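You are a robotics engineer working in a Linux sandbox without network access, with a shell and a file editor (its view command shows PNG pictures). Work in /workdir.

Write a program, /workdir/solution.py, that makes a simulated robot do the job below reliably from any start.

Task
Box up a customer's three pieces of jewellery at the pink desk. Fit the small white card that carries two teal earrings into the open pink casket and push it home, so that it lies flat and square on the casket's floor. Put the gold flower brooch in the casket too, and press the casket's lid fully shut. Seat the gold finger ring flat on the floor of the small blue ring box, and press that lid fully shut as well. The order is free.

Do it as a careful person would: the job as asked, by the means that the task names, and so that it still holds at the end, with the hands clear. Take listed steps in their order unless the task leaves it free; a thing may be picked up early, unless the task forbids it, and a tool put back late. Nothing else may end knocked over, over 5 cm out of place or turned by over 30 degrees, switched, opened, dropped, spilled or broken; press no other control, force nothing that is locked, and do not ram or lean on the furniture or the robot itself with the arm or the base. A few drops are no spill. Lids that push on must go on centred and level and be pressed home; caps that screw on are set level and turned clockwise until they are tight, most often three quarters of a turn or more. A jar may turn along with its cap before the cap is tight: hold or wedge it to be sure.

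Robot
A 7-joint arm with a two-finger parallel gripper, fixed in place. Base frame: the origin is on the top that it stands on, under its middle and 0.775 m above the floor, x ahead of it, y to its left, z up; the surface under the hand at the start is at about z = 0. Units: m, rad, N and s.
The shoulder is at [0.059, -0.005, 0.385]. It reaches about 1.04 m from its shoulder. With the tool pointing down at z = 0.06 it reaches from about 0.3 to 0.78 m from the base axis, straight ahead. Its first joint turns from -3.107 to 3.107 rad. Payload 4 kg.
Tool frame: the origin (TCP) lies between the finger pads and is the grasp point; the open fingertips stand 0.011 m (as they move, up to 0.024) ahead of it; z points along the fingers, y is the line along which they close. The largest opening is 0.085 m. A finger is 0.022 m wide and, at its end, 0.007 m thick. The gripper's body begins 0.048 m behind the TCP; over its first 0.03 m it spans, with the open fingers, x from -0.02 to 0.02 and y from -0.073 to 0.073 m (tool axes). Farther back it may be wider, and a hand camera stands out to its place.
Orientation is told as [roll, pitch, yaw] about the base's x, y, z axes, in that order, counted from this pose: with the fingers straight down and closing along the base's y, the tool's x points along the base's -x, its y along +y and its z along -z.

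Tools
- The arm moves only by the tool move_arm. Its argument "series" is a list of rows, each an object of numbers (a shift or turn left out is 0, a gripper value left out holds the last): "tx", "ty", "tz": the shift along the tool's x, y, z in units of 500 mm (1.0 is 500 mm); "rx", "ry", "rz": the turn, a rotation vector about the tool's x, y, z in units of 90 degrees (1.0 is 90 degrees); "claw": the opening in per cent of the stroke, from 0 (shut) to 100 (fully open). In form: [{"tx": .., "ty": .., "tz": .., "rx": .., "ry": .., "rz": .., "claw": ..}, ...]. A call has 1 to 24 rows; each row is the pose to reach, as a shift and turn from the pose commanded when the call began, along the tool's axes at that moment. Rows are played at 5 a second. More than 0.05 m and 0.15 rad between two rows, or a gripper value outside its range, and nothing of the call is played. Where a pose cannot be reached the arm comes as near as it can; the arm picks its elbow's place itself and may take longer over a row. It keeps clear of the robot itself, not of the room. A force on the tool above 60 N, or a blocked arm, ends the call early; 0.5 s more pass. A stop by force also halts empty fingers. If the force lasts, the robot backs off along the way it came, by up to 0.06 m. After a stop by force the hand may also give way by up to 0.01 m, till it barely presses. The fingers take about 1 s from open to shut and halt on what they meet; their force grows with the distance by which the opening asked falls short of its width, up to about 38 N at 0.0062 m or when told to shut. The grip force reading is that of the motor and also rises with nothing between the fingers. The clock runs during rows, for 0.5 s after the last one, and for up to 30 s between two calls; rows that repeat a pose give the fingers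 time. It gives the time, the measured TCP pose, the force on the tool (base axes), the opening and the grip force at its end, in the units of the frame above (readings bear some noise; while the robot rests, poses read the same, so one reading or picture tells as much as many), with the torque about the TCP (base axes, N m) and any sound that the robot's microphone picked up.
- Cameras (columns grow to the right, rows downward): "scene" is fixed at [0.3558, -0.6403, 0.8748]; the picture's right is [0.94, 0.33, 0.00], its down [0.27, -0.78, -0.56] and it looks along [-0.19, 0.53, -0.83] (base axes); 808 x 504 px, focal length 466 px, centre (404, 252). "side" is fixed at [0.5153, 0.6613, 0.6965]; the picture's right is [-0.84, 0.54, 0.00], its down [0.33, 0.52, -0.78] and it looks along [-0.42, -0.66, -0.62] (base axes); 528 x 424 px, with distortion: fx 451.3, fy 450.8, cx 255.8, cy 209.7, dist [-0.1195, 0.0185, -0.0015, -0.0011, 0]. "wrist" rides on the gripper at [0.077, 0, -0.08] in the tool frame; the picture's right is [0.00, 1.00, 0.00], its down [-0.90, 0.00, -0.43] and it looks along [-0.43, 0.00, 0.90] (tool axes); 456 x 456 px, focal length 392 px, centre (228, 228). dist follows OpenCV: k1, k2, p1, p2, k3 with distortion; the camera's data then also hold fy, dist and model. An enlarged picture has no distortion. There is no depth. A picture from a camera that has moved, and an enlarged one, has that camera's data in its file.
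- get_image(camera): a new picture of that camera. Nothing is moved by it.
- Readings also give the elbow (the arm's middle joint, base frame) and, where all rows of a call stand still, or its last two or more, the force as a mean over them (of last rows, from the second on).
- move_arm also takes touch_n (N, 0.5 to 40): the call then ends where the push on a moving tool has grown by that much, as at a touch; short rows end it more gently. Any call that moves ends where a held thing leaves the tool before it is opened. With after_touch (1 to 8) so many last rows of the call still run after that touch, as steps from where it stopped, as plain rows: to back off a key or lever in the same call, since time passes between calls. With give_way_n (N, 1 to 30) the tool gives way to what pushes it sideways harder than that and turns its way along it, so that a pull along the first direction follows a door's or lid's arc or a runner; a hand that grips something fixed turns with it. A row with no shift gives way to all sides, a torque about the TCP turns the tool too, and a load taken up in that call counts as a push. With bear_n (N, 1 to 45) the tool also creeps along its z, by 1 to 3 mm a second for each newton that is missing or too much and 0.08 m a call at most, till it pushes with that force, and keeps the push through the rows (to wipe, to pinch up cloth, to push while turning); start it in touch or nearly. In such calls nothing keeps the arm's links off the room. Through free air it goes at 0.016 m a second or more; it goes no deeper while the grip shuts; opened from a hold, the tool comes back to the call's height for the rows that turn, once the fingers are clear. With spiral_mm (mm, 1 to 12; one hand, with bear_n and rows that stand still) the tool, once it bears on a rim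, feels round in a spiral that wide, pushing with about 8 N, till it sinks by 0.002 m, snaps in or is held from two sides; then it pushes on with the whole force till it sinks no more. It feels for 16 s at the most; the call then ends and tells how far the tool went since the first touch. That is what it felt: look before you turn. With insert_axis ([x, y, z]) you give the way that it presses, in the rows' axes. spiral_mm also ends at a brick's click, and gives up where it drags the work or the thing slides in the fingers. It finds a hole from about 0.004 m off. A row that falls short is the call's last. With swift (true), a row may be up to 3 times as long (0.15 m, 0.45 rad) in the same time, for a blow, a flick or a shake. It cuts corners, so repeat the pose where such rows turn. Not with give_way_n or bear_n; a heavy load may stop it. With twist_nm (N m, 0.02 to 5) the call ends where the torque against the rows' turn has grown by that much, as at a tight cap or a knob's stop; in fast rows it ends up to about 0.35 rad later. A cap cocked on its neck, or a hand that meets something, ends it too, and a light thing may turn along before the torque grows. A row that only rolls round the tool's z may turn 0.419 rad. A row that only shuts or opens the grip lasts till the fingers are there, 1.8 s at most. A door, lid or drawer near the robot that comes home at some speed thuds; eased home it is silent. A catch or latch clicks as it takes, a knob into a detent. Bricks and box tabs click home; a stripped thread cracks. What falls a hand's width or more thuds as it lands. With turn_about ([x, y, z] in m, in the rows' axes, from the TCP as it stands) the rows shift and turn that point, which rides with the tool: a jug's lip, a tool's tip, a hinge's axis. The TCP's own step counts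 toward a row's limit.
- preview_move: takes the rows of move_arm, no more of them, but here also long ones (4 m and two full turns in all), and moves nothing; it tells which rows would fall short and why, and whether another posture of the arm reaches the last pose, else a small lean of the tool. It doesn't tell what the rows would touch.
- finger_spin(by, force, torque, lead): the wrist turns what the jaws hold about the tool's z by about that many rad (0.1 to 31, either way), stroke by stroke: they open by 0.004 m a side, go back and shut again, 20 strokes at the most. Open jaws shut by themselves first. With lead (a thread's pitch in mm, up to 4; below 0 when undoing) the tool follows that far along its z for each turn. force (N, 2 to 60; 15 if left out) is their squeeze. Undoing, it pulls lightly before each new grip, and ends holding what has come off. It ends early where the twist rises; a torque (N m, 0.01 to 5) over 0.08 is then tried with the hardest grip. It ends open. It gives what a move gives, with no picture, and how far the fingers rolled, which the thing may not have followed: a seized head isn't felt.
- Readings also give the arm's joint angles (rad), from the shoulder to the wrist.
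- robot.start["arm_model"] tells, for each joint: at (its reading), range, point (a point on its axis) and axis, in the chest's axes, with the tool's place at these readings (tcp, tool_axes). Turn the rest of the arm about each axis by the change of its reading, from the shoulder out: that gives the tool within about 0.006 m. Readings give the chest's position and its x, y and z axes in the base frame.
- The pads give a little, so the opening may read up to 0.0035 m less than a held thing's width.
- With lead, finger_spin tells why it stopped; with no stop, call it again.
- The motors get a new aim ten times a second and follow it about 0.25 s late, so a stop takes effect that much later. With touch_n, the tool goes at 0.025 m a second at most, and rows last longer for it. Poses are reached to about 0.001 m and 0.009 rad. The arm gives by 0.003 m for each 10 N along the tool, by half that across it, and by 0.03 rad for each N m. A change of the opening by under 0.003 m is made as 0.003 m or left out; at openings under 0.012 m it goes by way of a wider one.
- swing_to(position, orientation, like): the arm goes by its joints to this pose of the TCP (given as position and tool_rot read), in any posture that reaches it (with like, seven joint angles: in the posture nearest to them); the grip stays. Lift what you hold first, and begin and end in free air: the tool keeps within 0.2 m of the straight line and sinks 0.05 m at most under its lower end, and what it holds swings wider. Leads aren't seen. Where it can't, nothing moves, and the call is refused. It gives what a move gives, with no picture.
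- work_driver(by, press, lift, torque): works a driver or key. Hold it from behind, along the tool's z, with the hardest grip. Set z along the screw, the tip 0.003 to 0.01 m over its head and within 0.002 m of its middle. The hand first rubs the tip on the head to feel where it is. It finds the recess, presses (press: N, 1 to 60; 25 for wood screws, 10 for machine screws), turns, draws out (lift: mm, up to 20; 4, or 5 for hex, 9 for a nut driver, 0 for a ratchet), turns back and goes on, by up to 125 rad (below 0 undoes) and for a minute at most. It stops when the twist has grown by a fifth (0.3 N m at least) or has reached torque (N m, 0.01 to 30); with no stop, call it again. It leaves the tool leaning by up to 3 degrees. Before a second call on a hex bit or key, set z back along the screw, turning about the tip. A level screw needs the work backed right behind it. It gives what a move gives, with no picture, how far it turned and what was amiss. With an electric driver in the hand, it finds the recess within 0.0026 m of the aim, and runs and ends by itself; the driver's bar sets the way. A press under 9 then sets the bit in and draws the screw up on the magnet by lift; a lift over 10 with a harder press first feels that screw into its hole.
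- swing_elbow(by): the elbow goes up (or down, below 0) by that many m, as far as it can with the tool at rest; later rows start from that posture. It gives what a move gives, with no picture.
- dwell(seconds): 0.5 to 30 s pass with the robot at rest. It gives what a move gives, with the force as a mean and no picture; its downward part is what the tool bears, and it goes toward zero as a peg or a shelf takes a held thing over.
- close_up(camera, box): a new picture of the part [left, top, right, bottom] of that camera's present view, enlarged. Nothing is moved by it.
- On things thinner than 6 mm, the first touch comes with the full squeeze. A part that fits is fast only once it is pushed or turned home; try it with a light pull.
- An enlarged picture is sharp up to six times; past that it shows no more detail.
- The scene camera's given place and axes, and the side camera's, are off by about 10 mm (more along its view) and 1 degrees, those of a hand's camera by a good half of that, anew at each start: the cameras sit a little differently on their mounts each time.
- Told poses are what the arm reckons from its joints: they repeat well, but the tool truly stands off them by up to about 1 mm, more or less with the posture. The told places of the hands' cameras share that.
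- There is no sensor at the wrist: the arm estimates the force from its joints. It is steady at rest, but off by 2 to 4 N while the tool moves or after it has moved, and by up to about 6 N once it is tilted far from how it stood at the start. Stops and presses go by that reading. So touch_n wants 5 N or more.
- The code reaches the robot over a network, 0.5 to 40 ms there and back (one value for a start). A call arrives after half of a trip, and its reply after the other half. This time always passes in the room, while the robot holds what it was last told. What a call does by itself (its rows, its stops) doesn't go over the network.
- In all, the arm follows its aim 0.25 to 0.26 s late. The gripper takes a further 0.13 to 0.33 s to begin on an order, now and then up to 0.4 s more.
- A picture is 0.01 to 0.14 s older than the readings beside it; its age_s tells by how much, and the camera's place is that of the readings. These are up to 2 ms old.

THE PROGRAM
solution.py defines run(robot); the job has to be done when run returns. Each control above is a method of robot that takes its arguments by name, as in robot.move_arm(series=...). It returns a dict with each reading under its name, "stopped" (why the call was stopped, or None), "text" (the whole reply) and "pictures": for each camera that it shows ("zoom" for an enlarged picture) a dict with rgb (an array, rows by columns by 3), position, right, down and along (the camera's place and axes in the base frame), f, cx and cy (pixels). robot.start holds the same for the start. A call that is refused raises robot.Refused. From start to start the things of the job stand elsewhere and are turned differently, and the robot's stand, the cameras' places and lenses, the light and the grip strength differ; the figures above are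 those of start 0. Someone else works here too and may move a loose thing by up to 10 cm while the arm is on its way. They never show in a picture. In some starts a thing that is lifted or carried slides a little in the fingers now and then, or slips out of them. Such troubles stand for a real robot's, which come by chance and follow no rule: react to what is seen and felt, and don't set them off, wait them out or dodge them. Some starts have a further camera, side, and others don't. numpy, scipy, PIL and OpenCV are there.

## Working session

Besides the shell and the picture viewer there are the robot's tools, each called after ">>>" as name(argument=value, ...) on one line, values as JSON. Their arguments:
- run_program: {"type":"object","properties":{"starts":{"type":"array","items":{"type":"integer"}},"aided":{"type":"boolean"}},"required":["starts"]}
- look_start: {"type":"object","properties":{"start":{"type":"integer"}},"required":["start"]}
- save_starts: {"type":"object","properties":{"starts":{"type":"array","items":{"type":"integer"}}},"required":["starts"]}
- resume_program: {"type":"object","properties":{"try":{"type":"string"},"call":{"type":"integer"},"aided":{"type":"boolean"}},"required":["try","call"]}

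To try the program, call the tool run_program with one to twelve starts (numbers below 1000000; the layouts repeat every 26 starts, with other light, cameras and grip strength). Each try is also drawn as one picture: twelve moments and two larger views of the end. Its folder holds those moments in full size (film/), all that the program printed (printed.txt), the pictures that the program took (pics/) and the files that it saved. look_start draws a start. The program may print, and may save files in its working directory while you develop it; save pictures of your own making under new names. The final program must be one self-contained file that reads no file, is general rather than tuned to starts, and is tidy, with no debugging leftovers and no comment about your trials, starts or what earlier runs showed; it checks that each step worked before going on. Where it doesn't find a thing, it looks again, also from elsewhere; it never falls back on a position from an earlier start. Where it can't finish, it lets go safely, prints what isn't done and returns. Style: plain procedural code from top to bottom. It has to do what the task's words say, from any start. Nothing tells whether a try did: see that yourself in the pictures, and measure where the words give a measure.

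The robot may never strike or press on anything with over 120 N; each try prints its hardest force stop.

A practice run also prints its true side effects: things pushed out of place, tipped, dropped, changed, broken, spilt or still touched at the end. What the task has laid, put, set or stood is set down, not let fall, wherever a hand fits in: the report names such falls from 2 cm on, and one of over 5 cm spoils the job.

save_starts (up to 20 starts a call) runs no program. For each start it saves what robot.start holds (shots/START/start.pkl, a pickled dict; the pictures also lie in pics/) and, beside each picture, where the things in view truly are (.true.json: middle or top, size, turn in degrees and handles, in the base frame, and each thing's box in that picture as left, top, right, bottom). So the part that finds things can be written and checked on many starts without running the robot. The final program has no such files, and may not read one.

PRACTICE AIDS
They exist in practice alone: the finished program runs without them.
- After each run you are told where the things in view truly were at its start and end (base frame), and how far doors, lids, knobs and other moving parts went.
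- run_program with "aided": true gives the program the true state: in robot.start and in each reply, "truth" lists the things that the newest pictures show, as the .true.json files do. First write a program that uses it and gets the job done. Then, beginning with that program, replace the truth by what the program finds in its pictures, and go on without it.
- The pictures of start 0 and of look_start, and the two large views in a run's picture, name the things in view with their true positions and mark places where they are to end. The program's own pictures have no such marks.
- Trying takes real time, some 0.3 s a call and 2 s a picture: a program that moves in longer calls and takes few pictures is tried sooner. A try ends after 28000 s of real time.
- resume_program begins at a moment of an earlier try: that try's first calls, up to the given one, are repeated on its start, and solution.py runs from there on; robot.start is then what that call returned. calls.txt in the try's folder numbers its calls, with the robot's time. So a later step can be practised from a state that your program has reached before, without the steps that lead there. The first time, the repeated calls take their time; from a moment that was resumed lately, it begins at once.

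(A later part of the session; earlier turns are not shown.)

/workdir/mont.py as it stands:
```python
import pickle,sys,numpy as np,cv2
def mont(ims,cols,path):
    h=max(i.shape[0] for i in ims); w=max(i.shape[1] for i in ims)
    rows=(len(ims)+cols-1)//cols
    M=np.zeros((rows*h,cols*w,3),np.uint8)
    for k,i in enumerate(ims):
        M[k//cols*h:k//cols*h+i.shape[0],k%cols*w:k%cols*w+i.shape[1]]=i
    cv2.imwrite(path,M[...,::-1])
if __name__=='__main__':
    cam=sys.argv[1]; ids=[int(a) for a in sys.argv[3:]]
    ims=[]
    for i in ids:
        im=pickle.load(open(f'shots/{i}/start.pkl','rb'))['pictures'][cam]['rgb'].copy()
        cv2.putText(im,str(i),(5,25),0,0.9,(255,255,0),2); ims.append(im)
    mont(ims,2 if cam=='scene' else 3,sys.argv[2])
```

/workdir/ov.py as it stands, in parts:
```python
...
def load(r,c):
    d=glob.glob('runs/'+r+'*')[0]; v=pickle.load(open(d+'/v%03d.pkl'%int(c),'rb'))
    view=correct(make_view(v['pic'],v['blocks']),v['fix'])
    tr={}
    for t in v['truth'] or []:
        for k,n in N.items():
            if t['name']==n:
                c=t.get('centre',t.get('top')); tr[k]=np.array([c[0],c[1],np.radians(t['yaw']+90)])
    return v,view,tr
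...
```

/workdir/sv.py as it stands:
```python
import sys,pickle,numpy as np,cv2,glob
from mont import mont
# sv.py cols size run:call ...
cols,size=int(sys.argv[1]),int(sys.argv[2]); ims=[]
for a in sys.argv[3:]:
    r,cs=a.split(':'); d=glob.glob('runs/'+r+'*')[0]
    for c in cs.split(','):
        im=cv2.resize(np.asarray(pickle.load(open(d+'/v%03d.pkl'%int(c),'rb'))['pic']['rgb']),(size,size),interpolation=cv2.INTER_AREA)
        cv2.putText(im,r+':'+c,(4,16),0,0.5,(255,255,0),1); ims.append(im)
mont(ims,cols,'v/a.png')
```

>>> run_program(starts=[5,14,1,23,2,19], aided=true)

```text
start 5: the program ran to its end; ended at 804 s after 535 calls; force stops 0; side effects: necklace tipped; necklace tipped; necklace tipped; necklace tipped; necklace tipped; necklace tree on the floor; picture: runs/010_start5/film.png
truly, at the start (base frame, m): drop earring card middle [0.226, -0.248, 0.005], turned -135.0 degrees; pink trinket casket top [0.283, -0.099, 0.024], turned -45.0 degrees; flower brooch middle [0.238, 0.109, 0.005], turned 36.0 degrees; pink trinket casket lid middle [0.327, -0.055, 0.078], turned to 100.0 degrees (shut 0.0, open 100.0); finger ring middle [0.446, -0.231, 0.003], turned -58.0 degrees; blue ring box top [0.403, -0.191, 0.012], turned -135.0 degrees; blue ring box lid middle [0.431, -0.219, 0.043], turned to 100.0 degrees (shut 0.0, open 100.0); owl picture tile middle [0.509, -0.306, 0.14], turned -138.0 degrees; cash register seven key middle [0.529, -0.403, 0.155], slid to -0.0 (shut 0.0, open 0.003); church picture tile middle [0.431, -0.384, 0.14], turned -133.0 degrees; rose picture tile middle [0.586, -0.229, 0.14], turned -127.0 degrees; cash register four key middle [0.5, -0.433, 0.142], slid to -0.0 (shut 0.0, open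 0.003); cash register eight key middle [0.559, -0.433, 0.155], slid to -0.0 (shut 0.0, open 0.003); lace box lid middle [0.492, -0.306, 0.082], turned -133.0 degrees; cash register five key middle [0.529, -0.462, 0.142], slid to -0.0 (shut 0.0, open 0.003); cash register one key middle [0.47, -0.463, 0.129], slid to -0.0 (shut 0.0, open 0.003)
truly, at the end (base frame, m): drop earring card middle [0.297, -0.112, 0.029], turned 136.0 degrees; pink trinket casket top [0.283, -0.099, 0.024], turned -45.0 degrees; flower brooch middle [0.26, -0.078, 0.029], turned -139.0 degrees; pink trinket casket lid middle [0.283, -0.099, 0.057], turned to -0.0 degrees (shut 0.0, open 100.0); finger ring middle [0.374, -0.113, 0.003], turned 139.0 degrees; blue ring box top [0.379, -0.176, 0.012], turned -133.0 degrees; blue ring box lid middle [0.406, -0.201, 0.045], turned to 92.9 degrees (shut 0.0, open 100.0); trinket casket middle [0.283, -0.099, 0.02], turned -45.0 degrees; card terminal ok key middle [0.389, -0.031, 0.02], slid to -0.0 (shut 0.0, open 0.003); ring box middle [0.379, -0.176, 0.01], turned -133.0 degrees; card terminal middle [0.442, -0.046, 0.021], turned -127.0 degrees; marker cap middle [0.497, 0.114, 0.164], turned -135.0 degrees; owl picture tile middle [0.509, -0.306, 0.14], turned -138.0 degrees; hand gel cap middle [0.568, -0.11, 0.097], turned -135.0 degrees; size marker middle [0.455, 0.026, 0.009], turned -115.0 degrees; church picture tile middle [0.431, -0.384, 0.14], turned -133.0 degrees
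truly, parts that move: pink trinket casket lid turns from 0 (shut) to 100 (open) degrees: 100 at the start, -0 to 100 on the way, -0 at the end; blue ring box lid turns from 0 (shut) to 100 (open) degrees: 100 at the start, 92.9 to 100 on the way, 92.9 at the end; cash register seven key slides from 0 (shut) to 3 (open) mm: -0 at the start, -0 to -0 on the way, -0 at the end; cash register four key slides from 0 (shut) to 3 (open) mm: -0 at the start, -0 to -0 on the way, -0 at the end; cash register eight key slides from 0 (shut) to 3 (open) mm: -0 at the start, -0 to -0 on the way, -0 at the end; cash register five key slides from 0 (shut) to 3 (open) mm: -0 at the start, -0 to -0 on the way, -0 at the end; cash register one key slides from 0 (shut) to 3 (open) mm: -0 at the start, -0 to -0 on the way, -0 at the end; cash register nine key slides from 0 (shut) to 3 (open) mm: -0 at the start, -0 to -0 on the way, -0 at the end
[70] pack: the ring slipped out of the fingers
[179] pack: the ring box was not found
[208] pack: the arm could not reach its pose
[331] pack: the ring box was not found
[459] pack: the ring box was not found
[535] Not done: the ring is not packed; the ring box is not shut.

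start 14: the program ran to its end; ended at 394 s after 235 calls; force stops 0; side effects: none; picture: runs/010_start14/film.png
truly, at the start (base frame, m): drop earring card middle [0.226, -0.291, 0.005], turned -56.0 degrees; pink trinket casket top [0.283, -0.099, 0.024], turned -45.0 degrees; flower brooch middle [0.162, -0.011, 0.005], turned 111.0 degrees; pink trinket casket lid middle [0.327, -0.055, 0.078], turned to 100.0 degrees (shut 0.0, open 100.0); finger ring middle [0.153, -0.271, 0.003], turned 53.0 degrees; blue ring box top [0.403, -0.191, 0.012], turned -135.0 degrees; blue ring box lid middle [0.431, -0.219, 0.043], turned to 100.0 degrees (shut 0.0, open 100.0); marker cap middle [0.497, 0.114, 0.164], turned -135.0 degrees; pompom pen middle [0.508, 0.153, 0.103], turned -135.0 degrees; wire bead necklace middle [0.643, -0.03, 0.163], turned 155.0 degrees; marker pen middle [0.497, 0.114, 0.087], turned -135.0 degrees; pencil middle [0.527, 0.124, 0.079], turned -135.0 degrees; wire bead necklace middle [0.676, -0.077, 0.172], turned -115.0 degrees; wire bead necklace middle [0.7, -0.026, 0.181], turned 65.0 degrees; hand gel cap middle [0.569, -0.11, 0.097], turned -135.0 degrees; wire bead necklace middle [0.709, -0.006, 0.181], turned 65.0 degrees
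truly, at the end (base frame, m): drop earring card middle [0.296, -0.112, 0.029], turned -45.0 degrees; pink trinket casket top [0.283, -0.099, 0.024], turned -45.0 degrees; flower brooch middle [0.261, -0.077, 0.029], turned -33.0 degrees; pink trinket casket lid middle [0.283, -0.099, 0.057], turned to -0.0 degrees (shut 0.0, open 100.0); finger ring middle [0.403, -0.191, 0.015], turned -14.0 degrees; blue ring box top [0.403, -0.191, 0.012], turned -135.0 degrees; blue ring box lid middle [0.403, -0.191, 0.033], turned to -0.0 degrees (shut 0.0, open 100.0); trinket casket middle [0.283, -0.099, 0.02], turned -45.0 degrees; card terminal ok key middle [0.389, -0.031, 0.02], slid to -0.0 (shut 0.0, open 0.003); ring box middle [0.403, -0.191, 0.01], turned -135.0 degrees; card terminal middle [0.442, -0.046, 0.021], turned -127.0 degrees; marker cap middle [0.497, 0.114, 0.164], turned -135.0 degrees; owl picture tile middle [0.509, -0.306, 0.14], turned -138.0 degrees; size marker middle [0.411, 0.05, 0.009], turned -85.0 degrees; hand gel cap middle [0.569, -0.11, 0.097], turned -135.0 degrees; church picture tile middle [0.431, -0.384, 0.14], turned -133.0 degrees
truly, parts that move: pink trinket casket lid turns from 0 (shut) to 100 (open) degrees: 100 at the start, -0 to 100 on the way, -0 at the end; blue ring box lid turns from 0 (shut) to 100 (open) degrees: 100 at the start, -0 to 100 on the way, -0 at the end; card terminal ok key slides from 0 (shut) to 3 (open) mm: -0 at the start, -0 to -0 on the way, -0 at the end; cash register seven key slides from 0 (shut) to 3 (open) mm: -0 at the start, -0 to -0 on the way, -0 at the end; cash register four key slides from 0 (shut) to 3 (open) mm: -0 at the start, -0 to -0 on the way, -0 at the end; cash register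 eight key slides from 0 (shut) to 3 (open) mm: -0 at the start, -0 to -0 on the way, -0 at the end; cash register one key slides from 0 (shut) to 3 (open) mm: -0 at the start, -0 to -0 on the way, -0 at the end; cash register two key slides from 0 (shut) to 3 (open) mm: -0 at the start, -0 to -0 on the way, -0 at the end
[114] pack: things did not stay where they were seen
[134] pack: things did not stay where they were seen
[155] pack: things did not stay where they were seen
[175] pack: things did not stay where they were seen
[235] All three pieces are packed and both lids are shut.

start 1: the program ran to its end; ended at 379 s after 243 calls; force stops 0; side effects: none; picture: runs/010_start1/film.png
truly, at the start (base frame, m): drop earring card middle [-0.051, -0.179, 0.005], turned 20.0 degrees; pink trinket casket top [0.13, -0.27, 0.024], turned -90.0 degrees; flower brooch middle [0.285, -0.185, 0.005], turned -177.0 degrees; pink trinket casket lid middle [0.193, -0.27, 0.078], turned to 100.0 degrees (shut 0.0, open 100.0); finger ring middle [0.023, -0.313, 0.003], turned 166.0 degrees; blue ring box top [0.15, -0.42, 0.012], turned 180.0 degrees; blue ring box lid middle [0.15, -0.46, 0.043], turned to 100.0 degrees (shut 0.0, open 100.0); church picture tile middle [0.033, -0.576, 0.14], turned -178.0 degrees; owl picture tile middle [0.143, -0.576, 0.14], turned 177.0 degrees; lace box lid middle [0.132, -0.564, 0.082], turned -178.0 degrees; lace-covered box middle [0.132, -0.564, 0.041], turned -178.0 degrees; ring box middle [0.15, -0.42, 0.01], turned 180.0 degrees; pink desk middle drawer middle [-0.002, -0.37, -0.105], slid to 0.0 (shut 0.0, open 0.22); trinket casket middle [0.13, -0.27, 0.02], turned -90.0 degrees; cash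 register item key middle [0.047, -0.784, 0.142], slid to -0.0 (shut 0.0, open 0.003)
truly, at the end (base frame, m): drop earring card middle [0.13, -0.289, 0.029], turned -90.0 degrees; pink trinket casket top [0.13, -0.27, 0.024], turned -90.0 degrees; flower brooch middle [0.129, -0.236, 0.029], turned 111.0 degrees; pink trinket casket lid middle [0.13, -0.27, 0.057], turned to -0.0 degrees (shut 0.0, open 100.0); finger ring middle [0.148, -0.423, 0.015], turned -159.0 degrees; blue ring box top [0.155, -0.428, 0.012], turned 179.0 degrees; blue ring box lid middle [0.154, -0.467, 0.043], turned to 100.0 degrees (shut 0.0, open 100.0); trinket casket middle [0.13, -0.27, 0.02], turned -90.0 degrees; card terminal ok key middle [0.253, -0.297, 0.02], slid to -0.0 (shut 0.0, open 0.003); ring box middle [0.155, -0.428, 0.01], turned 179.0 degrees; card terminal middle [0.28, -0.345, 0.021], turned -172.0 degrees; marker cap middle [0.432, -0.271, 0.164], turned 180.0 degrees; owl picture tile middle [0.143, -0.576, 0.14], turned 177.0 degrees; size marker middle [0.326, -0.256, 0.009], turned -130.0 degrees; hand gel cap middle [0.324, -0.48, 0.097], turned 180.0 degrees; church picture tile middle [0.033, -0.576, 0.14], turned -178.0 degrees
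truly, parts that move: pink trinket casket lid turns from 0 (shut) to 100 (open) degrees: 100 at the start, -0 to 100 on the way, -0 at the end; blue ring box lid turns from 0 (shut) to 100 (open) degrees: 100 at the start, 100 to 100 on the way, 100 at the end; pink desk middle drawer slides from 0 (shut) to 220 (open) mm: 0 at the start, 0 to 0 on the way, 0 at the end; cash register item key slides from 0 (shut) to 3 (open) mm: -0 at the start, -0 to -0 on the way, -0 at the end; card terminal ok key slides from 0 (shut) to 3 (open) mm: -0 at the start, -0 to -0 on the way, -0 at the end; cash register clear key slides from 0 (shut) to 3 (open) mm: -0 at the start, -0 to -0 on the way, -0 at the end; cash register seven key slides from 0 (shut) to 3 (open) mm: -0 at the start, -0 to -0 on the way, -0 at the end; cash register four key slides from 0 (shut) to 3 (open) mm: -0 at the start, -0 to -0 on the way, -0 at the end
[45] pack: the fingers closed to 0 mm, which is not the ring
[75] pack: the ring slipped out of the fingers
[98] pack: the fingers met something over the ring
[107] pack: the fingers met something over the ring
[124] pack: the fingers met something over the ring
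[149] pack: the brooch did not reach the floor of the casket
[152] pack: the arm could not reach its pose
[167] pack: a move was refused: row 1 steps farther than a row can; nothing moved
[170] pack: a move was refused: row 1 steps farther than a row can; nothing moved
[199] pack: the card slipped out of the fingers
[241] Not done: the ring is not packed; the ring box is not shut.

start 23: the program ran to its end; ended at 262 s after 156 calls; force stops 0; side effects: none; picture: runs/010_start23/film.png
truly, at the start (base frame, m): drop earring card middle [0.33, 0.24, 0.005], turned -63.0 degrees; pink trinket casket top [0.099, 0.283, 0.024], turned 45.0 degrees; flower brooch middle [-0.085, 0.239, 0.005], turned -40.0 degrees; pink trinket casket lid middle [0.054, 0.327, 0.078], turned to 100.0 degrees (shut 0.0, open 100.0); finger ring middle [0.139, 0.218, 0.003], turned -20.0 degrees; blue ring box top [0.191, 0.403, 0.012], turned -45.0 degrees; blue ring box lid middle [0.219, 0.431, 0.043], turned to 100.0 degrees (shut 0.0, open 100.0); wire bead necklace middle [0.03, 0.643, 0.163], turned -115.0 degrees; marker cap middle [-0.114, 0.497, 0.164], turned -45.0 degrees; wire bead necklace middle [0.077, 0.676, 0.172], turned -25.0 degrees; hand gel cap middle [0.11, 0.569, 0.097], turned -45.0 degrees; wire bead necklace middle [0.097, 0.667, 0.163], turned -25.0 degrees; wire bead necklace middle [0.026, 0.7, 0.181], turned 155.0 degrees; wire bead necklace middle [0.006, 0.709, 0.181], turned 155.0 degrees; rose picture tile middle [0.229, 0.586, 0.14], turned -37.0 degrees; pompom pen middle [-0.153, 0.508, 0.103], turned -45.0 degrees
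truly, at the end (base frame, m): drop earring card middle [0.112, 0.296, 0.029], turned -135.0 degrees; pink trinket casket top [0.099, 0.283, 0.024], turned 45.0 degrees; flower brooch middle [0.076, 0.256, 0.029], turned -72.0 degrees; pink trinket casket lid middle [0.099, 0.283, 0.057], turned to -0.0 degrees (shut 0.0, open 100.0); blue ring box top [0.191, 0.403, 0.012], turned -45.0 degrees; blue ring box lid middle [0.19, 0.403, 0.033], turned to -0.0 degrees (shut 0.0, open 100.0); trinket casket middle [0.099, 0.283, 0.02], turned 45.0 degrees; card terminal ok key middle [0.031, 0.389, 0.02], slid to -0.0 (shut 0.0, open 0.003); ring box middle [0.191, 0.403, 0.01], turned -45.0 degrees; card terminal middle [0.046, 0.442, 0.021], turned -37.0 degrees; marker cap middle [-0.114, 0.497, 0.164], turned -45.0 degrees; owl picture tile middle [0.306, 0.509, 0.14], turned -48.0 degrees; size marker middle [-0.05, 0.411, 0.009], turned 5.0 degrees; hand gel cap middle [0.11, 0.569, 0.097], turned -45.0 degrees; size marker middle [-0.026, 0.455, 0.009], turned -25.0 degrees; church picture tile middle [0.384, 0.431, 0.14], turned -43.0 degrees
truly, parts that move: pink trinket casket lid turns from 0 (shut) to 100 (open) degrees: 100 at the start, -0 to 100 on the way, -0 at the end; blue ring box lid turns from 0 (shut) to 100 (open) degrees: 100 at the start, -0 to 100 on the way, -0 at the end; card terminal ok key slides from 0 (shut) to 3 (open) mm: -0 at the start, -0 to -0 on the way, -0 at the end; cash register seven key slides from 0 (shut) to 3 (open) mm: -0 at the start, -0 to -0 on the way, -0 at the end; cash register four key slides from 0 (shut) to 3 (open) mm: -0 at the start, -0 to -0 on the way, -0 at the end; cash register eight key slides from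 0 (shut) to 3 (open) mm: -0 at the start, -0 to -0 on the way, -0 at the end; cash register one key slides from 0 (shut) to 3 (open) mm: -0 at the start, -0 to -0 on the way, -0 at the end; cash register five key slides from 0 (shut) to 3 (open) mm: -0 at the start, -0 to -0 on the way, -0 at the end
[43] pack: the fingers closed to 0 mm, which is not the ring
[156] All three pieces are packed and both lids are shut.

start 2: the program ran to its end; ended at 442 s after 294 calls; force stops 0; side effects: none; picture: runs/010_start2/film.png
truly, at the start (base frame, m): drop earring card middle [0.229, -0.235, 0.005], turned 21.0 degrees; pink trinket casket top [0.283, -0.099, 0.024], turned -45.0 degrees; flower brooch middle [0.332, 0.0, 0.005], turned 57.0 degrees; pink trinket casket lid middle [0.327, -0.055, 0.078], turned to 100.0 degrees (shut 0.0, open 100.0); finger ring middle [0.34, -0.339, 0.003], turned -164.0 degrees; blue ring box top [0.403, -0.191, 0.012], turned -135.0 degrees; blue ring box lid middle [0.431, -0.219, 0.043], turned to 100.0 degrees (shut 0.0, open 100.0); church picture tile middle [0.431, -0.384, 0.14], turned -133.0 degrees; cash register one key middle [0.47, -0.463, 0.129], slid to -0.0 (shut 0.0, open 0.003); cash register four key middle [0.5, -0.433, 0.142], slid to -0.0 (shut 0.0, open 0.003); cash register seven key middle [0.53, -0.403, 0.155], slid to -0.0 (shut 0.0, open 0.003); owl picture tile middle [0.509, -0.306, 0.14], turned -138.0 degrees; cash register two key middle [0.5, -0.492, 0.129], slid to -0.0 (shut 0.0, open 0.003); cash register five key middle [0.529, -0.462, 0.142], slid to -0.0 (shut 0.0, open 0.003); cash register eight key middle [0.559, -0.433, 0.155], slid to -0.0 (shut 0.0,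 open 0.003); lace box lid middle [0.492, -0.306, 0.082], turned -133.0 degrees
truly, at the end (base frame, m): drop earring card middle [0.296, -0.112, 0.029], turned -46.0 degrees; pink trinket casket top [0.283, -0.098, 0.024], turned -46.0 degrees; flower brooch middle [0.256, -0.075, 0.029], turned -112.0 degrees; pink trinket casket lid middle [0.283, -0.098, 0.057], turned to -0.0 degrees (shut 0.0, open 100.0); finger ring middle [0.404, -0.185, 0.015], turned 132.0 degrees; blue ring box top [0.403, -0.191, 0.012], turned -135.0 degrees; blue ring box lid middle [0.431, -0.219, 0.043], turned to 100.0 degrees (shut 0.0, open 100.0); trinket casket middle [0.283, -0.098, 0.02], turned -46.0 degrees; card terminal ok key middle [0.389, -0.031, 0.02], slid to -0.0 (shut 0.0, open 0.003); ring box middle [0.403, -0.191, 0.01], turned -135.0 degrees; card terminal middle [0.442, -0.046, 0.021], turned -127.0 degrees; marker cap middle [0.497, 0.114, 0.164], turned -135.0 degrees; owl picture tile middle [0.509, -0.306, 0.14], turned -138.0 degrees; size marker middle [0.411, 0.05, 0.009], turned -85.0 degrees; hand gel cap middle [0.569, -0.11, 0.097], turned -135.0 degrees; church picture tile middle [0.431, -0.384, 0.14], turned -133.0 degrees
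truly, parts that move: pink trinket casket lid turns from 0 (shut) to 100 (open) degrees: 100 at the start, -0 to 100 on the way, -0 at the end; blue ring box lid turns from 0 (shut) to 100 (open) degrees: 100 at the start, 100 to 100 on the way, 100 at the end; cash register one key slides from 0 (shut) to 3 (open) mm: -0 at the start, -0 to -0 on the way, -0 at the end; cash register four key slides from 0 (shut) to 3 (open) mm: -0 at the start, -0 to -0 on the way, -0 at the end; cash register seven key slides from 0 (shut) to 3 (open) mm: -0 at the start, -0 to -0 on the way, -0 at the end; cash register two key slides from 0 (shut) to 3 (open) mm: -0 at the start, -0 to -0 on the way, -0 at the end; cash register five key slides from 0 (shut) to 3 (open) mm: -0 at the start, -0 to -0 on the way, -0 at the end; cash register eight key slides from 0 (shut) to 3 (open) mm: -0 at the start, -0 to -0 on the way, -0 at the end
[60] pack: the ring slipped out of the fingers
[102] pack: the ring slipped out of the fingers
[133] pack: the ring slipped out of the fingers
[154] pack: the fingers met something over the ring
[168] pack: the fingers met something over the ring
[219] pack: the fingers closed to 0 mm, which is not the card
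[253] pack: the card does not lie well in the casket
[294] Not done: the ring is not packed; the ring box is not shut.

start 19: the program ran to its end; ended at 294 s after 178 calls; force stops 0; side effects: none; picture: runs/010_start19/film.png
truly, at the start (base frame, m): drop earring card middle [0.222, -0.284, 0.005], turned 123.0 degrees; pink trinket casket top [0.283, -0.099, 0.024], turned -45.0 degrees; flower brooch middle [0.255, 0.035, 0.005], turned -34.0 degrees; pink trinket casket lid middle [0.327, -0.055, 0.078], turned to 100.0 degrees (shut 0.0, open 100.0); finger ring middle [0.358, -0.161, 0.003], turned -154.0 degrees; blue ring box top [0.403, -0.191, 0.012], turned -135.0 degrees; blue ring box lid middle [0.431, -0.219, 0.043], turned to 100.0 degrees (shut 0.0, open 100.0); owl picture tile middle [0.509, -0.306, 0.14], turned -138.0 degrees; church picture tile middle [0.431, -0.384, 0.14], turned -133.0 degrees; cash register seven key middle [0.53, -0.403, 0.155], slid to -0.0 (shut 0.0, open 0.003); rose picture tile middle [0.586, -0.229, 0.14], turned -127.0 degrees; cash register four key middle [0.5, -0.433, 0.142], slid to -0.0 (shut 0.0, open 0.003); lace box lid middle [0.492, -0.306, 0.082], turned -133.0 degrees; cash register eight key middle [0.559, -0.433, 0.155], slid to -0.0 (shut 0.0, open 0.003); cash register five key middle [0.529, -0.462, 0.142], slid to -0.0 (shut 0.0, open 0.003); cash register one key middle [0.47, -0.463, 0.129], slid to -0.0 (shut 0.0, open 0.003)
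truly, at the end (base frame, m): drop earring card middle [0.295, -0.112, 0.029], turned -44.0 degrees; pink trinket casket top [0.283, -0.099, 0.024], turned -45.0 degrees; flower brooch middle [0.258, -0.075, 0.029], turned 116.0 degrees; pink trinket casket lid middle [0.283, -0.099, 0.057], turned to -0.0 degrees (shut 0.0, open 100.0); finger ring middle [0.403, -0.191, 0.015], turned -136.0 degrees; blue ring box top [0.403, -0.191, 0.012], turned -135.0 degrees; blue ring box lid middle [0.403, -0.191, 0.033], turned to -0.0 degrees (shut 0.0, open 100.0); trinket casket middle [0.283, -0.099, 0.02], turned -45.0 degrees; card terminal ok key middle [0.389, -0.031, 0.02], slid to -0.0 (shut 0.0, open 0.003); ring box middle [0.403, -0.191, 0.01], turned -135.0 degrees; card terminal middle [0.442, -0.046, 0.021], turned -127.0 degrees; marker cap middle [0.497, 0.114, 0.164], turned -135.0 degrees; owl picture tile middle [0.509, -0.306, 0.14], turned -138.0 degrees; size marker middle [0.411, 0.05, 0.009], turned -85.0 degrees; hand gel cap middle [0.569, -0.11, 0.097], turned -135.0 degrees; church picture tile middle [0.431, -0.384, 0.14], turned -133.0 degrees
truly, parts that move: pink trinket casket lid turns from 0 (shut) to 100 (open) degrees: 100 at the start, -0 to 100 on the way, -0 at the end; blue ring box lid turns from 0 (shut) to 100 (open) degrees: 100 at the start, -0 to 100 on the way, -0 at the end; cash register seven key slides from 0 (shut) to 3 (open) mm: -0 at the start, -0 to -0 on the way, -0 at the end; cash register four key slides from 0 (shut) to 3 (open) mm: -0 at the start, -0 to -0 on the way, -0 at the end; cash register eight key slides from 0 (shut) to 3 (open) mm: -0 at the start, -0 to -0 on the way, -0 at the end; cash register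 five key slides from 0 (shut) to 3 (open) mm: -0 at the start, -0 to -0 on the way, -0 at the end; cash register one key slides from 0 (shut) to 3 (open) mm: -0 at the start, -0 to -0 on the way, -0 at the end; card terminal ok key slides from 0 (shut) to 3 (open) mm: -0 at the start, -0 to -0 on the way, -0 at the end
[125] pack: the fingers closed to 0 mm, which is not the card
[178] All three pieces are packed and both lids are shut.
```

```bash
cd /workdir
cat > lg.sh <<'EOF'
#!/bin/bash
# lg.sh run_start from to [all]
f=$(ls -d /workdir/runs/$1*|head -1)/log.txt
awk -v a=$2 -v b=$3 '$1>=a && $1<=b' $f | sed -e 's/ q \[[^]]*\]//' -e 's/stopped in row \([0-9]*\): the force on the tool changed.*/TOUCH\1/' -e "s/{'touch_n': \([0-9]*\)}/t\1/" -e 's/  */ /g' | if [ -z "$4" ]; then grep -v ' move \| dwel '; else cat; fi | cut -c1-200
EOF
chmod +x lg.sh; ./lg.sh 010_start5 40 76 a; echo; ./lg.sh 010_start2/ 36 62 a
```

```text
 40 54.8 move 17 [0.2098 0.1549 0.2338] w 0.0704 F [ 0.3 -0.7 0.2] 
 42 54.8 scan brooch score 0.92 [0.2359 0.1075 0. ] err [ -2.1 -1.5 -126. ] z0.005
 42 54.8 >> find card
 42 54.8 choose 0.05 own 0.00 crowd [0.] head 240 pitch 15 roll -0 r 0.266 az -30 tw -90
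 43 62.9 move 13 [ 0.2497 -0.1997 0.2331] w 0.0704 F [ 1. -0.2 0.8] 
 44 63.6 move 1 [ 0.2515 -0.2006 0.233 ] w 0.0704 F [ 1. -0.5 0.8] 
 46 63.6 scan card score 1.07 [ 0.2241 -0.2481 5.4978] err [-1.9 -0.1 0. ] z0.005
 46 63.6 edges card crisp 0.92 moved [ 1. -0.3 0.1] err [-0.9 -0.5 0.1] z0.005
 46 63.6 >> pick ring
 46 63.6 choose 13.55 own 2.06 crowd [1.9 1.53] head -40 pitch 10 roll -0 r 0.397 az -30 tw -10
 47 67.6 move 12 [ 0.4202 -0.2095 0.22 ] w 0.0704 F [ 0.2 1. -1.2] 
 48 69.9 move 9 [ 0.4381 -0.2238 0.092 ] w 0.0704 F [ 0. -0.8 0.3] 
 49 71.2 move 1 [ 0.4379 -0.2238 0.0919] w 0.0364 F [ 0. -0.9 0.3] 
 50 71.2 scan ring score 1.24 [ 0.4449 -0.2311 0. ] err [ -1.1 -0.1 -32. ] z0.003
 51 72.0 move 1 [ 0.4368 -0.2246 0.0929] w 0.0364 F [-0.4 -0.3 0. ] 
 52 73.2 move 13 t8 [ 0.4399 -0.2269 0.0897] w 0.0364 F [ 0.1 -1.5 2. ] TOUCH3
 53 74.7 move 5 t8 [ 0.442 -0.2283 0.0882] w 0.0364 F [ 1.5 -3.8 6.7] 
 54 76.0 move 12 t8 [ 0.4468 -0.2316 0.0854] w 0.0396 F [-0.9 -0.9 1.7] TOUCH4
 55 77.7 move 6 t8 [ 0.449 -0.2332 0.0831] w 0.0368 F [ 3.2 -2.2 5.4] 
 56 80.4 move 11 t8 [ 0.4409 -0.2287 0.0286] w 0.0364 F [ 1.3 -0.7 0.8] 
 57 83.2 move 10 t6 [ 0.4442 -0.2307 0.0243] w 0.0364 F [ 0.5 -2.1 0.5] TOUCH10
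 58 83.9 move 1 [ 0.4436 -0.2302 0.0259] w 0.0364 F [ 1.2 1. -0.8] 
 59 85.2 move 1 [ 0.4444 -0.2305 0.0271] w 0.0208 F [ 0.8 -0.7 0.5] 
 60 87.1 move 7 [ 0.4368 -0.2241 0.0919] w 0.0208 F [ 0.2 0.6 -1. ] 
 60 87.1 >> place ring
 60 87.1 choose 1.50 own 0.60 crowd [0. 0.15] head -45 pitch 10 roll -0 r 0.341 az -27 tw -19
 61 88.8 move 6 [ 0.4242 -0.2148 0.1816] w 0.0208 F [0.5 0. 1.1] 
 62 90.0 move 3 [ 0.3938 -0.1811 0.1821] w 0.0208 F [0.8 0.4 1.5] 
 63 91.5 move 5 [ 0.4035 -0.1905 0.1038] w 0.0208 F [ 0.6 -0.8 -0.8] 
 64 91.5 edges ring box crisp 0.22 moved [-4.5 3.5 0.7] err [ 19.6 -11.3 -1.4] z0.012
 64 91.5 >> find ring box
 64 91.5 choose 0.00 own 0.00 crowd [0.] head -45 pitch 8 roll -0 r 0.290 az -23 tw -22
 65 92.5 move 2 [ 0.399 -0.1867 0.1338] w 0.0208 F [ 0.4 -1.9 1.4] 
 66 95.4 move 12 [ 0.3579 -0.1443 0.3109] w 0.0208 F [-0.6 -1. -0.7] 
 68 95.4 scan ring box score 0.42 [ 0.3961 -0.1899 2.5307] err [ 17.1 -13.9 -172. ] z0.012
 68 95.4 choose 0.32 own 0.31 crowd [0.] head -49 pitch 18 roll -11 r 0.290 az 10 tw -57
 69 97.9 move 7 [ 0.3631 -0.0809 0.2936] w 0.0 F [-0.6 -1.5 0.2] stopped in row 6: the held thing left the tool; the commanded pose is 
 70 99.0 dwel 0 {'seconds': 0.6} [ 0.3632 -0.0809 0.2935] w 0.0 F [-0.6 -1.6 0.2] 
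 70 99.0 PRINT pack: the ring slipped out of the fingers
 70 99.0 >> back_off
 70 99.0 >> find ring box
 70 99.0 choose 0.03 own 0.00 crowd [0.] head -75 pitch 15 roll -0 r 0.315 az -11 tw -64
 71 100.5 move 5 [ 0.3891 -0.1395 0.2332] w 0.0 F [-0.2 -1.9 0.2] 
 73 100.5 scan ring box score 0.33 [ 0.3971 -0.1959 2.0071] err [ 18.1 -19.9 158. ] z0.012
 73 100.5 choose 0.43 own 0.42 crowd [0.] head -74 pitch 5 roll 12 r 0.288 az -40 tw -35
 74 102.3 move 3 [ 0.3503 -0.1915 0.2331] w 0.0 F [ 0.1 -0.1 1.4] 
 76 102.3 scan ring box score 0.31 [ 0.403 -0.174 4.1015] err [ 24. 2. -82.] z0.012
 76 102.3 choose 0.01 own 0.00 crowd [0.] head -75 pitch 15 roll -0 r 0.340 az 18 tw -93
awk: fatal: cannot open file `/workdir/runs/010_start2/calls.txt/log.txt' for reading: Not a directory
```

```bash
cd /workdir; sed -i 's|^f=.*|f=/workdir/runs/$1/log.txt|' lg.sh; sed -i "s|glob.glob('runs/'+r+'\*')\[0\]|sorted(glob.glob('runs/'+r+'*'))[0]|" sv.py ov.py; ./lg.sh 010_start2 44 60 a; ./lg.sh 010_start2 60 170 | grep -v 'choose\|back_off'; echo; ./lg.sh 010_start1 36 126 | grep -v 'choose 0\|back_off'; grep -h 'held thing' runs/010*/log.txt | sed -e 's/ q \[[^]]*\]//' | cut -c1-100
```

```text
 44 54.2 move 7 [ 0.315 -0.0556 0.2331] w 0.0703 F [-0.7 1.2 1. ] 
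 46 54.2 scan brooch score 0.89 [ 0.3305 -0.0012 0. ] err [ -1.5 -1.2 -147. ] z0.005
 46 54.2 >> find card
 46 54.2 choose 0.04 own 0.00 crowd [0.] head 30 pitch 15 roll -0 r 0.308 az -80 tw 110
 47 60.9 move 8 [ 0.1828 -0.2624 0.2329] w 0.0703 F [ 0.3 -0.4 1.4] 
 49 60.9 scan card score 1.08 [ 0.2262 -0.2374 1.9199] err [-2.8 -2.4 -1. ] z0.005
 49 60.9 edges card crisp 0.91 moved [-0.6 1.6 1.2] err [-3.4 -0.8 0.2] z0.005
 49 60.9 >> pick ring
 49 60.9 choose 2.61 own 2.50 crowd [0. 0.] head 270 pitch 25 roll -0 r 0.347 az -36 tw -54
 50 66.0 move 20 [ 0.3394 -0.2457 0.22 ] w 0.0703 F [-2.4 -0.6 -0.5] 
 51 68.7 move 10 [ 0.3399 -0.3095 0.0877] w 0.0703 F [-2.6 1.3 -0.1] 
 52 70.0 move 1 [ 0.3399 -0.3095 0.0876] w 0.0364 F [-2.6 1.3 0. ] 
 53 70.0 scan ring score 1.32 [ 0.339 -0.3389 0. ] err [-1. 0.1 74. ] z0.003
 54 70.8 move 1 [ 0.3386 -0.3088 0.0879] w 0.0364 F [-1.7 1.5 -0.1] 
 55 73.9 move 13 t8 [ 0.34 -0.3329 0.0325] w 0.0364 F [-2.4 1.4 0.9] 
 56 76.9 move 12 t6 [ 0.3388 -0.3352 0.0259] w 0.0364 F [-1.7 -1.2 1.6] TOUCH12
 57 77.7 move 1 [ 0.3386 -0.3352 0.0286] w 0.0364 F [-2.2 -0.3 1.7] 
 58 79.0 move 1 [ 0.3399 -0.3355 0.0301] w 0.0213 F [-2.6 1.1 4.1] 
 59 79.8 move 7 [ 0.3389 -0.3269 0.0474] w 0.0 F [-0.2 0. -0.7] stopped in row 3: the held thing left the tool; the commanded pose is 
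 60 81.0 dwel 0 {'seconds': 0.6} [ 0.3387 -0.327 0.0475] w 0.0 F [-0.3 -0.3 -0.7] 
 60 81.0 PRINT pack: the ring slipped out of the fingers
 60 81.0 >> back_off
 60 81.0 PRINT pack: the ring slipped out of the fingers
 62 85.0 >> find ring
 66 88.2 scan ring score 0.05 [ 0.3588 -0.3105 0. ] err [ -19.2 -7.5 -167. ] z0.003
 69 89.9 scan ring score 0.05 [ 0.3287 -0.3287 0. ] err [ -49.3 -25.7 -167. ] z0.003
 72 93.0 scan ring score 1.75 [ 0.3769 -0.3033 0. ] err [ -1.1 -0.3 -167. ] z0.003
 72 93.0 >> pick ring
 76 99.3 scan ring score 1.15 [ 0.3761 -0.3049 0. ] err [ -1.9 -1.9 -167. ] z0.003
 82 110.1 >> place ring
 86 114.9 edges ring box crisp 0.00 moved [0. 0. 0.] err [-2.4 -0.3 -0.1] z0.012
 86 114.9 >> find ring box
 89 118.5 scan ring box score 1.29 [ 0.4006 -0.1903 5.4978] err [-2.4 0.7 0. ] z0.012
 89 118.5 edges ring box crisp 0.95 moved [-0.1 -0.3 -0.1] err [-2.5 0.4 -0.1] z0.012
 91 122.2 edges ring box crisp 0.00 moved [0. 0. 0.] err [-2.5 0.4 -0.1] z0.012
 91 122.2 >> find ring box
 94 125.6 scan ring box score 1.29 [ 0.4005 -0.1906 5.4978] err [-2.5 0.4 0. ] z0.012
 94 125.6 edges ring box crisp 0.94 moved [-0.1 -0.1 -0.1] err [-2.6 0.3 -0.1] z0.012
 97 130.1 edges ring box crisp 0.00 moved [0. 0. 0.] err [-2.6 0.3 -0.1] z0.012
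 97 130.1 >> find ring box
100 133.6 scan ring box score 1.29 [ 0.4004 -0.1907 5.4978] err [-2.6 0.3 0. ] z0.012
100 133.6 edges ring box crisp 0.94 moved [-0.1 -0.2 -0.1] err [-2.6 0.2 -0.1] z0.012
102 137.1 PRINT pack: the ring slipped out of the fingers
102 137.1 >> find ring
106 140.1 scan ring score 0.14 [ 0.3683 -0.1926 0. ] err [ 13.3 -1.6 105. ] z0.003
109 142.2 scan ring score 0.05 [ 0.3543 -0.3619 0. ] err [ -0.7 -170.9 105. ] z0.003
112 143.6 scan ring score 0.05 [ 0.3579 -0.3411 0. ] err [ 2.9 -150.1 105. ] z0.003
115 145.6 scan ring score 1.96 [ 0.3516 -0.1925 0. ] err [ -3.4 -1.5 105. ] z0.003
115 145.6 >> pick ring
119 151.2 scan ring score 1.90 [ 0.352 -0.1925 0. ] err [ -3. -1.5 105. ] z0.003
125 161.9 >> place ring
130 170.8 edges ring box crisp 0.89 moved [ 0.8 -0.7 -0. ] err [-1.9 -0.5 -0.1] z0.012
133 175.7 PRINT pack: the ring slipped out of the fingers
135 179.6 >> find ring
139 182.2 scan ring score 1.75 [ 0.4007 -0.1853 0. ] err [ -3.3 -0.3 138. ] z0.015
139 182.2 >> pick ring
143 190.5 scan ring score 1.56 [ 0.4039 -0.1917 0. ] err [ -0.1 -6.7 138. ] z0.015
147 198.9 scan ring score 1.79 [ 0.3971 -0.1841 0. ] err [ -6.9 0.9 138. ] z0.015
151 202.0 scan ring score 1.59 [ 0.3975 -0.1865 0. ] err [ -6.5 -1.5 138. ] z0.015
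154 207.5 PRINT pack: the fingers met something over the ring
156 211.3 >> pick ring
160 219.4 scan ring score 1.67 [ 0.4043 -0.1905 0. ] err [ 0.3 -5.5 138. ] z0.015
165 230.9 scan ring score 0.90 [ 0.4019 -0.1857 0. ] err [ -2.1 -0.7 138. ] z0.015
168 235.4 PRINT pack: the fingers met something over the ring
170 239.4 >> pick brooch

 39 47.6 scan ring score 1.94 [ 0.0222 -0.3132 0. ] err [ -0.8 -0.2 104. ] z0.003
 45 57.9 PRINT pack: the fingers closed to 0 mm, which is not the ring
 47 61.9 >> pick ring
 47 61.9 choose 2.08 own 2.05 crowd [0. 0.] head -60 pitch 10 roll -0 r 0.275 az -104 tw 44
 51 65.5 scan ring score 0.11 [ 0.0022 -0.3324 0. ] err [ 61.2 -17.4 100. ] z0.003
 52 65.5 >> find ring
 56 70.3 scan ring score 0.04 [ 0.0394 -0.296 0. ] err [ 98.4 19. 100. ] z0.003
 59 72.0 scan ring score 2.01 [-0.0578 -0.3134 0. ] err [ 1.2 1.6 100. ] z0.003
 59 72.0 choose 2.05 own 2.05 crowd [0. 0.] head 210 pitch 10 roll -0 r 0.295 az -104 tw -46
 62 75.2 scan ring score 2.00 [-0.0578 -0.3146 0. ] err [ 1.2 0.4 100. ] z0.003
 68 86.1 >> place ring
 68 86.1 choose 1.23 own 0.60 crowd [0. 0.1] head -90 pitch 10 roll -0 r 0.378 az -76 tw -13
 72 92.9 edges ring box crisp 0.84 moved [1. 2.6 0.1] err [0.2 1.1 0.2] z0.012
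 75 96.4 PRINT pack: the ring slipped out of the fingers
 77 100.4 >> find ring
 81 102.8 scan ring score 1.71 [ 0.1421 -0.4149 0. ] err [-0.9 0.1 68. ] z0.015
 81 102.8 >> pick ring
 81 102.8 choose 12.06 own 3.02 crowd [0.08 1.5 ] head 230 pitch 30 roll -0 r 0.346 az -58 tw -72
 85 110.6 scan ring score 0.45 [ 0.1437 -0.4133 0. ] err [ 0.7 1.7 68. ] z0.015
 86 110.6 >> find ring
 90 113.3 scan ring score 1.73 [ 0.1441 -0.4137 0. ] err [ 1.1 1.3 68. ] z0.015
 90 113.3 choose 9.58 own 2.94 crowd [0. 1.02] head 270 pitch 25 roll -0 r 0.293 az -73 tw -17
 93 118.3 scan ring score 1.51 [ 0.1425 -0.4157 0. ] err [-0.5 -0.7 68. ] z0.015
 98 126.6 PRINT pack: the fingers met something over the ring
100 130.6 >> pick ring
100 130.6 choose 12.25 own 3.13 crowd [0. 1.33] head 270 pitch 5 roll -0 r 0.398 az -78 tw -12
104 135.7 scan ring score 1.71 [ 0.1461 -0.4149 0. ] err [-0.9 4.1 69. ] z0.015
107 141.5 PRINT pack: the fingers met something over the ring
109 145.5 >> pick ring
109 145.5 choose 13.65 own 4.10 crowd [0. 1.52] head 130 pitch 5 roll -0 r 0.447 az -77 tw -153
113 154.4 scan ring score 1.64 [ 0.1513 -0.4257 0. ] err [ 4.3 -5.7 69. ] z0.015
113 154.4 choose 16.89 own 3.96 crowd [0. 1.92] head 270 pitch 30 roll -0 r 0.282 az -71 tw -19
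117 163.5 scan ring score 1.27 [ 0.1465 -0.4213 0. ] err [-0.5 -1.3 69. ] z0.015
117 163.5 choose 14.68 own 4.22 crowd [0. 1.67] head -70 pitch 25 roll -0 r 0.299 az -82 tw 12
121 167.4 scan ring score 1.37 [ 0.1469 -0.4197 0. ] err [-0.1 0.3 69. ] z0.015
124 172.7 PRINT pack: the fingers met something over the ring
126 176.7 >> pick brooch
 74  95.3     move 15 {'touch_n': 7} [ 0.1504 -0.4191  0.0802] w 0.0 F [ 0.5 -1.2  1. ] stopped in r
198 308.2     move 24  [ 0.0438 -0.261   0.1057] w 0.0 F [ 0.5 -1.9  1.9] stopped in row 22: the hel
 59  79.8     move 7  [ 0.3389 -0.3269  0.0474] w 0.0 F [-0.2  0.  -0.7] stopped in row 3: the held 
101 136.0     move 14  [ 0.3797 -0.1746  0.1879] w 0.0 F [-1.7  0.3  1.7] stopped in row 9: the held
132 174.6     move 16 {'touch_n': 7} [ 0.4011 -0.1917  0.0546] w 0.0 F [-0.4 -0.3  1.7] stopped in r
 69  97.9     move 7  [ 0.3631 -0.0809  0.2936] w 0.0 F [-0.6 -1.5  0.2] stopped in row 6: the held 
```

```bash
cd /workdir; ls runs/010_start2/v*.pkl | xargs -n1 basename | tr -d 'vpkl.' | tr '\n' ' '; python3 sv.py 4 380 010_start2:86,88,91,93,97,99,130 010_start1:72 010_start5:64,67; grep -n 'left the tool' runs/010_start2/calls.txt | cut -c1-400; ./lg.sh 010_start2 76 84 a; ./lg.sh 010_start2 119 132 a
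```

```text
004 006 008 010 012 014 015 019 020 022 023 025 027 031 033 037 039 043 045 046 048 049 053 065 066 068 069 071 072 076 086 088 089 091 093 094 097 099 100 105 106 108 109 111 112 114 115 119 130 138 139 143 147 151 160 165 175 187 194 195 200 201 207 208 213 223 224 227 228 230 231 234 242 243 252 253 254 255 261 269 270 279 280 286  76 99.3 scan ring score 1.15 [ 0.3761 -0.3049 0. ] err [ -1.9 -1.9 -167. ] z0.003
 77 100.0 move 1 [ 0.3696 -0.2686 0.0855] w 0.036 F [-2.4 -1.8 1. ] 
 78 103.2 move 13 t8 [ 0.3751 -0.297 0.0319] w 0.036 F [-3.2 0.8 -0.4] 
 79 105.9 move 11 t6 [ 0.3751 -0.2989 0.0254] w 0.036 F [-3.1 0.3 0.5] TOUCH11
 80 106.6 move 1 [ 0.375 -0.3004 0.0282] w 0.036 F [-2.8 0.3 0.7] 
 81 108.2 move 1 [ 0.3751 -0.3005 0.0285] w 0.0213 F [-2.4 0.2 1.8] 
 82 110.1 move 7 [ 0.3695 -0.268 0.0842] w 0.0213 F [-2.5 0.2 -1.4] 
 82 110.1 >> place ring
 82 110.1 choose 1.91 own 0.79 crowd [0. 0.18] head -46 pitch 30 roll -2 r 0.252 az -16 tw -29
 83 111.2 move 3 [ 0.367 -0.2514 0.1147] w 0.0206 F [-3.4 -0.8 0.2] 
 84 114.1 move 12 [ 0.398 -0.1864 0.114 ] w 0.0206 F [-2. -1.1 0.3] 
119 151.2 scan ring score 1.90 [ 0.352 -0.1925 0. ] err [ -3. -1.5 105. ] z0.003
120 152.2 move 1 [ 0.347 -0.1952 0.0922] w 0.036 F [-2.4 -0.8 1.3] 
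121 155.3 move 13 t8 [ 0.351 -0.1926 0.0317] w 0.036 F [ 0.1 -0.2 -0.5] 
122 157.9 move 12 t6 [ 0.352 -0.1932 0.0238] w 0.036 F [-0.3 -1.2 1.3] TOUCH11
123 158.7 move 1 [ 0.3525 -0.1924 0.0268] w 0.036 F [-1.3 -0.3 1. ] 
124 160.0 move 1 [ 0.3525 -0.1924 0.0269] w 0.0231 F [-1.2 -0.3 1.2] 
125 161.9 move 7 [ 0.3467 -0.1958 0.0923] w 0.0231 F [1.4 0.4 1.7] 
125 161.9 >> place ring
125 161.9 choose 3.53 own 0.60 crowd [0.12 0.46] head -45 pitch 5 roll -0 r 0.364 az -28 tw -17
126 163.5 move 5 [ 0.3414 -0.1995 0.1667] w 0.0231 F [-0.4 0.6 1.3] 
127 168.8 move 24 [ 0.3935 -0.1869 0.1679] w 0.0231 F [-1.1 1.3 2.3] 
128 169.5 move 1 [ 0.3968 -0.1865 0.1676] w 0.0231 F [-1.1 1. 1.1] 
129 170.8 move 4 [ 0.4009 -0.1911 0.1024] w 0.0231 F [-1.7 0. 0.2] 
130 170.8 edges ring box crisp 0.89 moved [ 0.8 -0.7 -0. ] err [-1.9 -0.5 -0.1] z0.012
131 171.6 move 1 [ 0.4008 -0.1911 0.1052] w 0.0231 F [-0.9 1.2 -1.2] 
132 174.6 move 16 t7 [ 0.4011 -0.1917 0.0546] w 0.0 F [-0.4 -0.3 1.7] stopped in row 14: the held thing left the tool; the commanded pose is 
```

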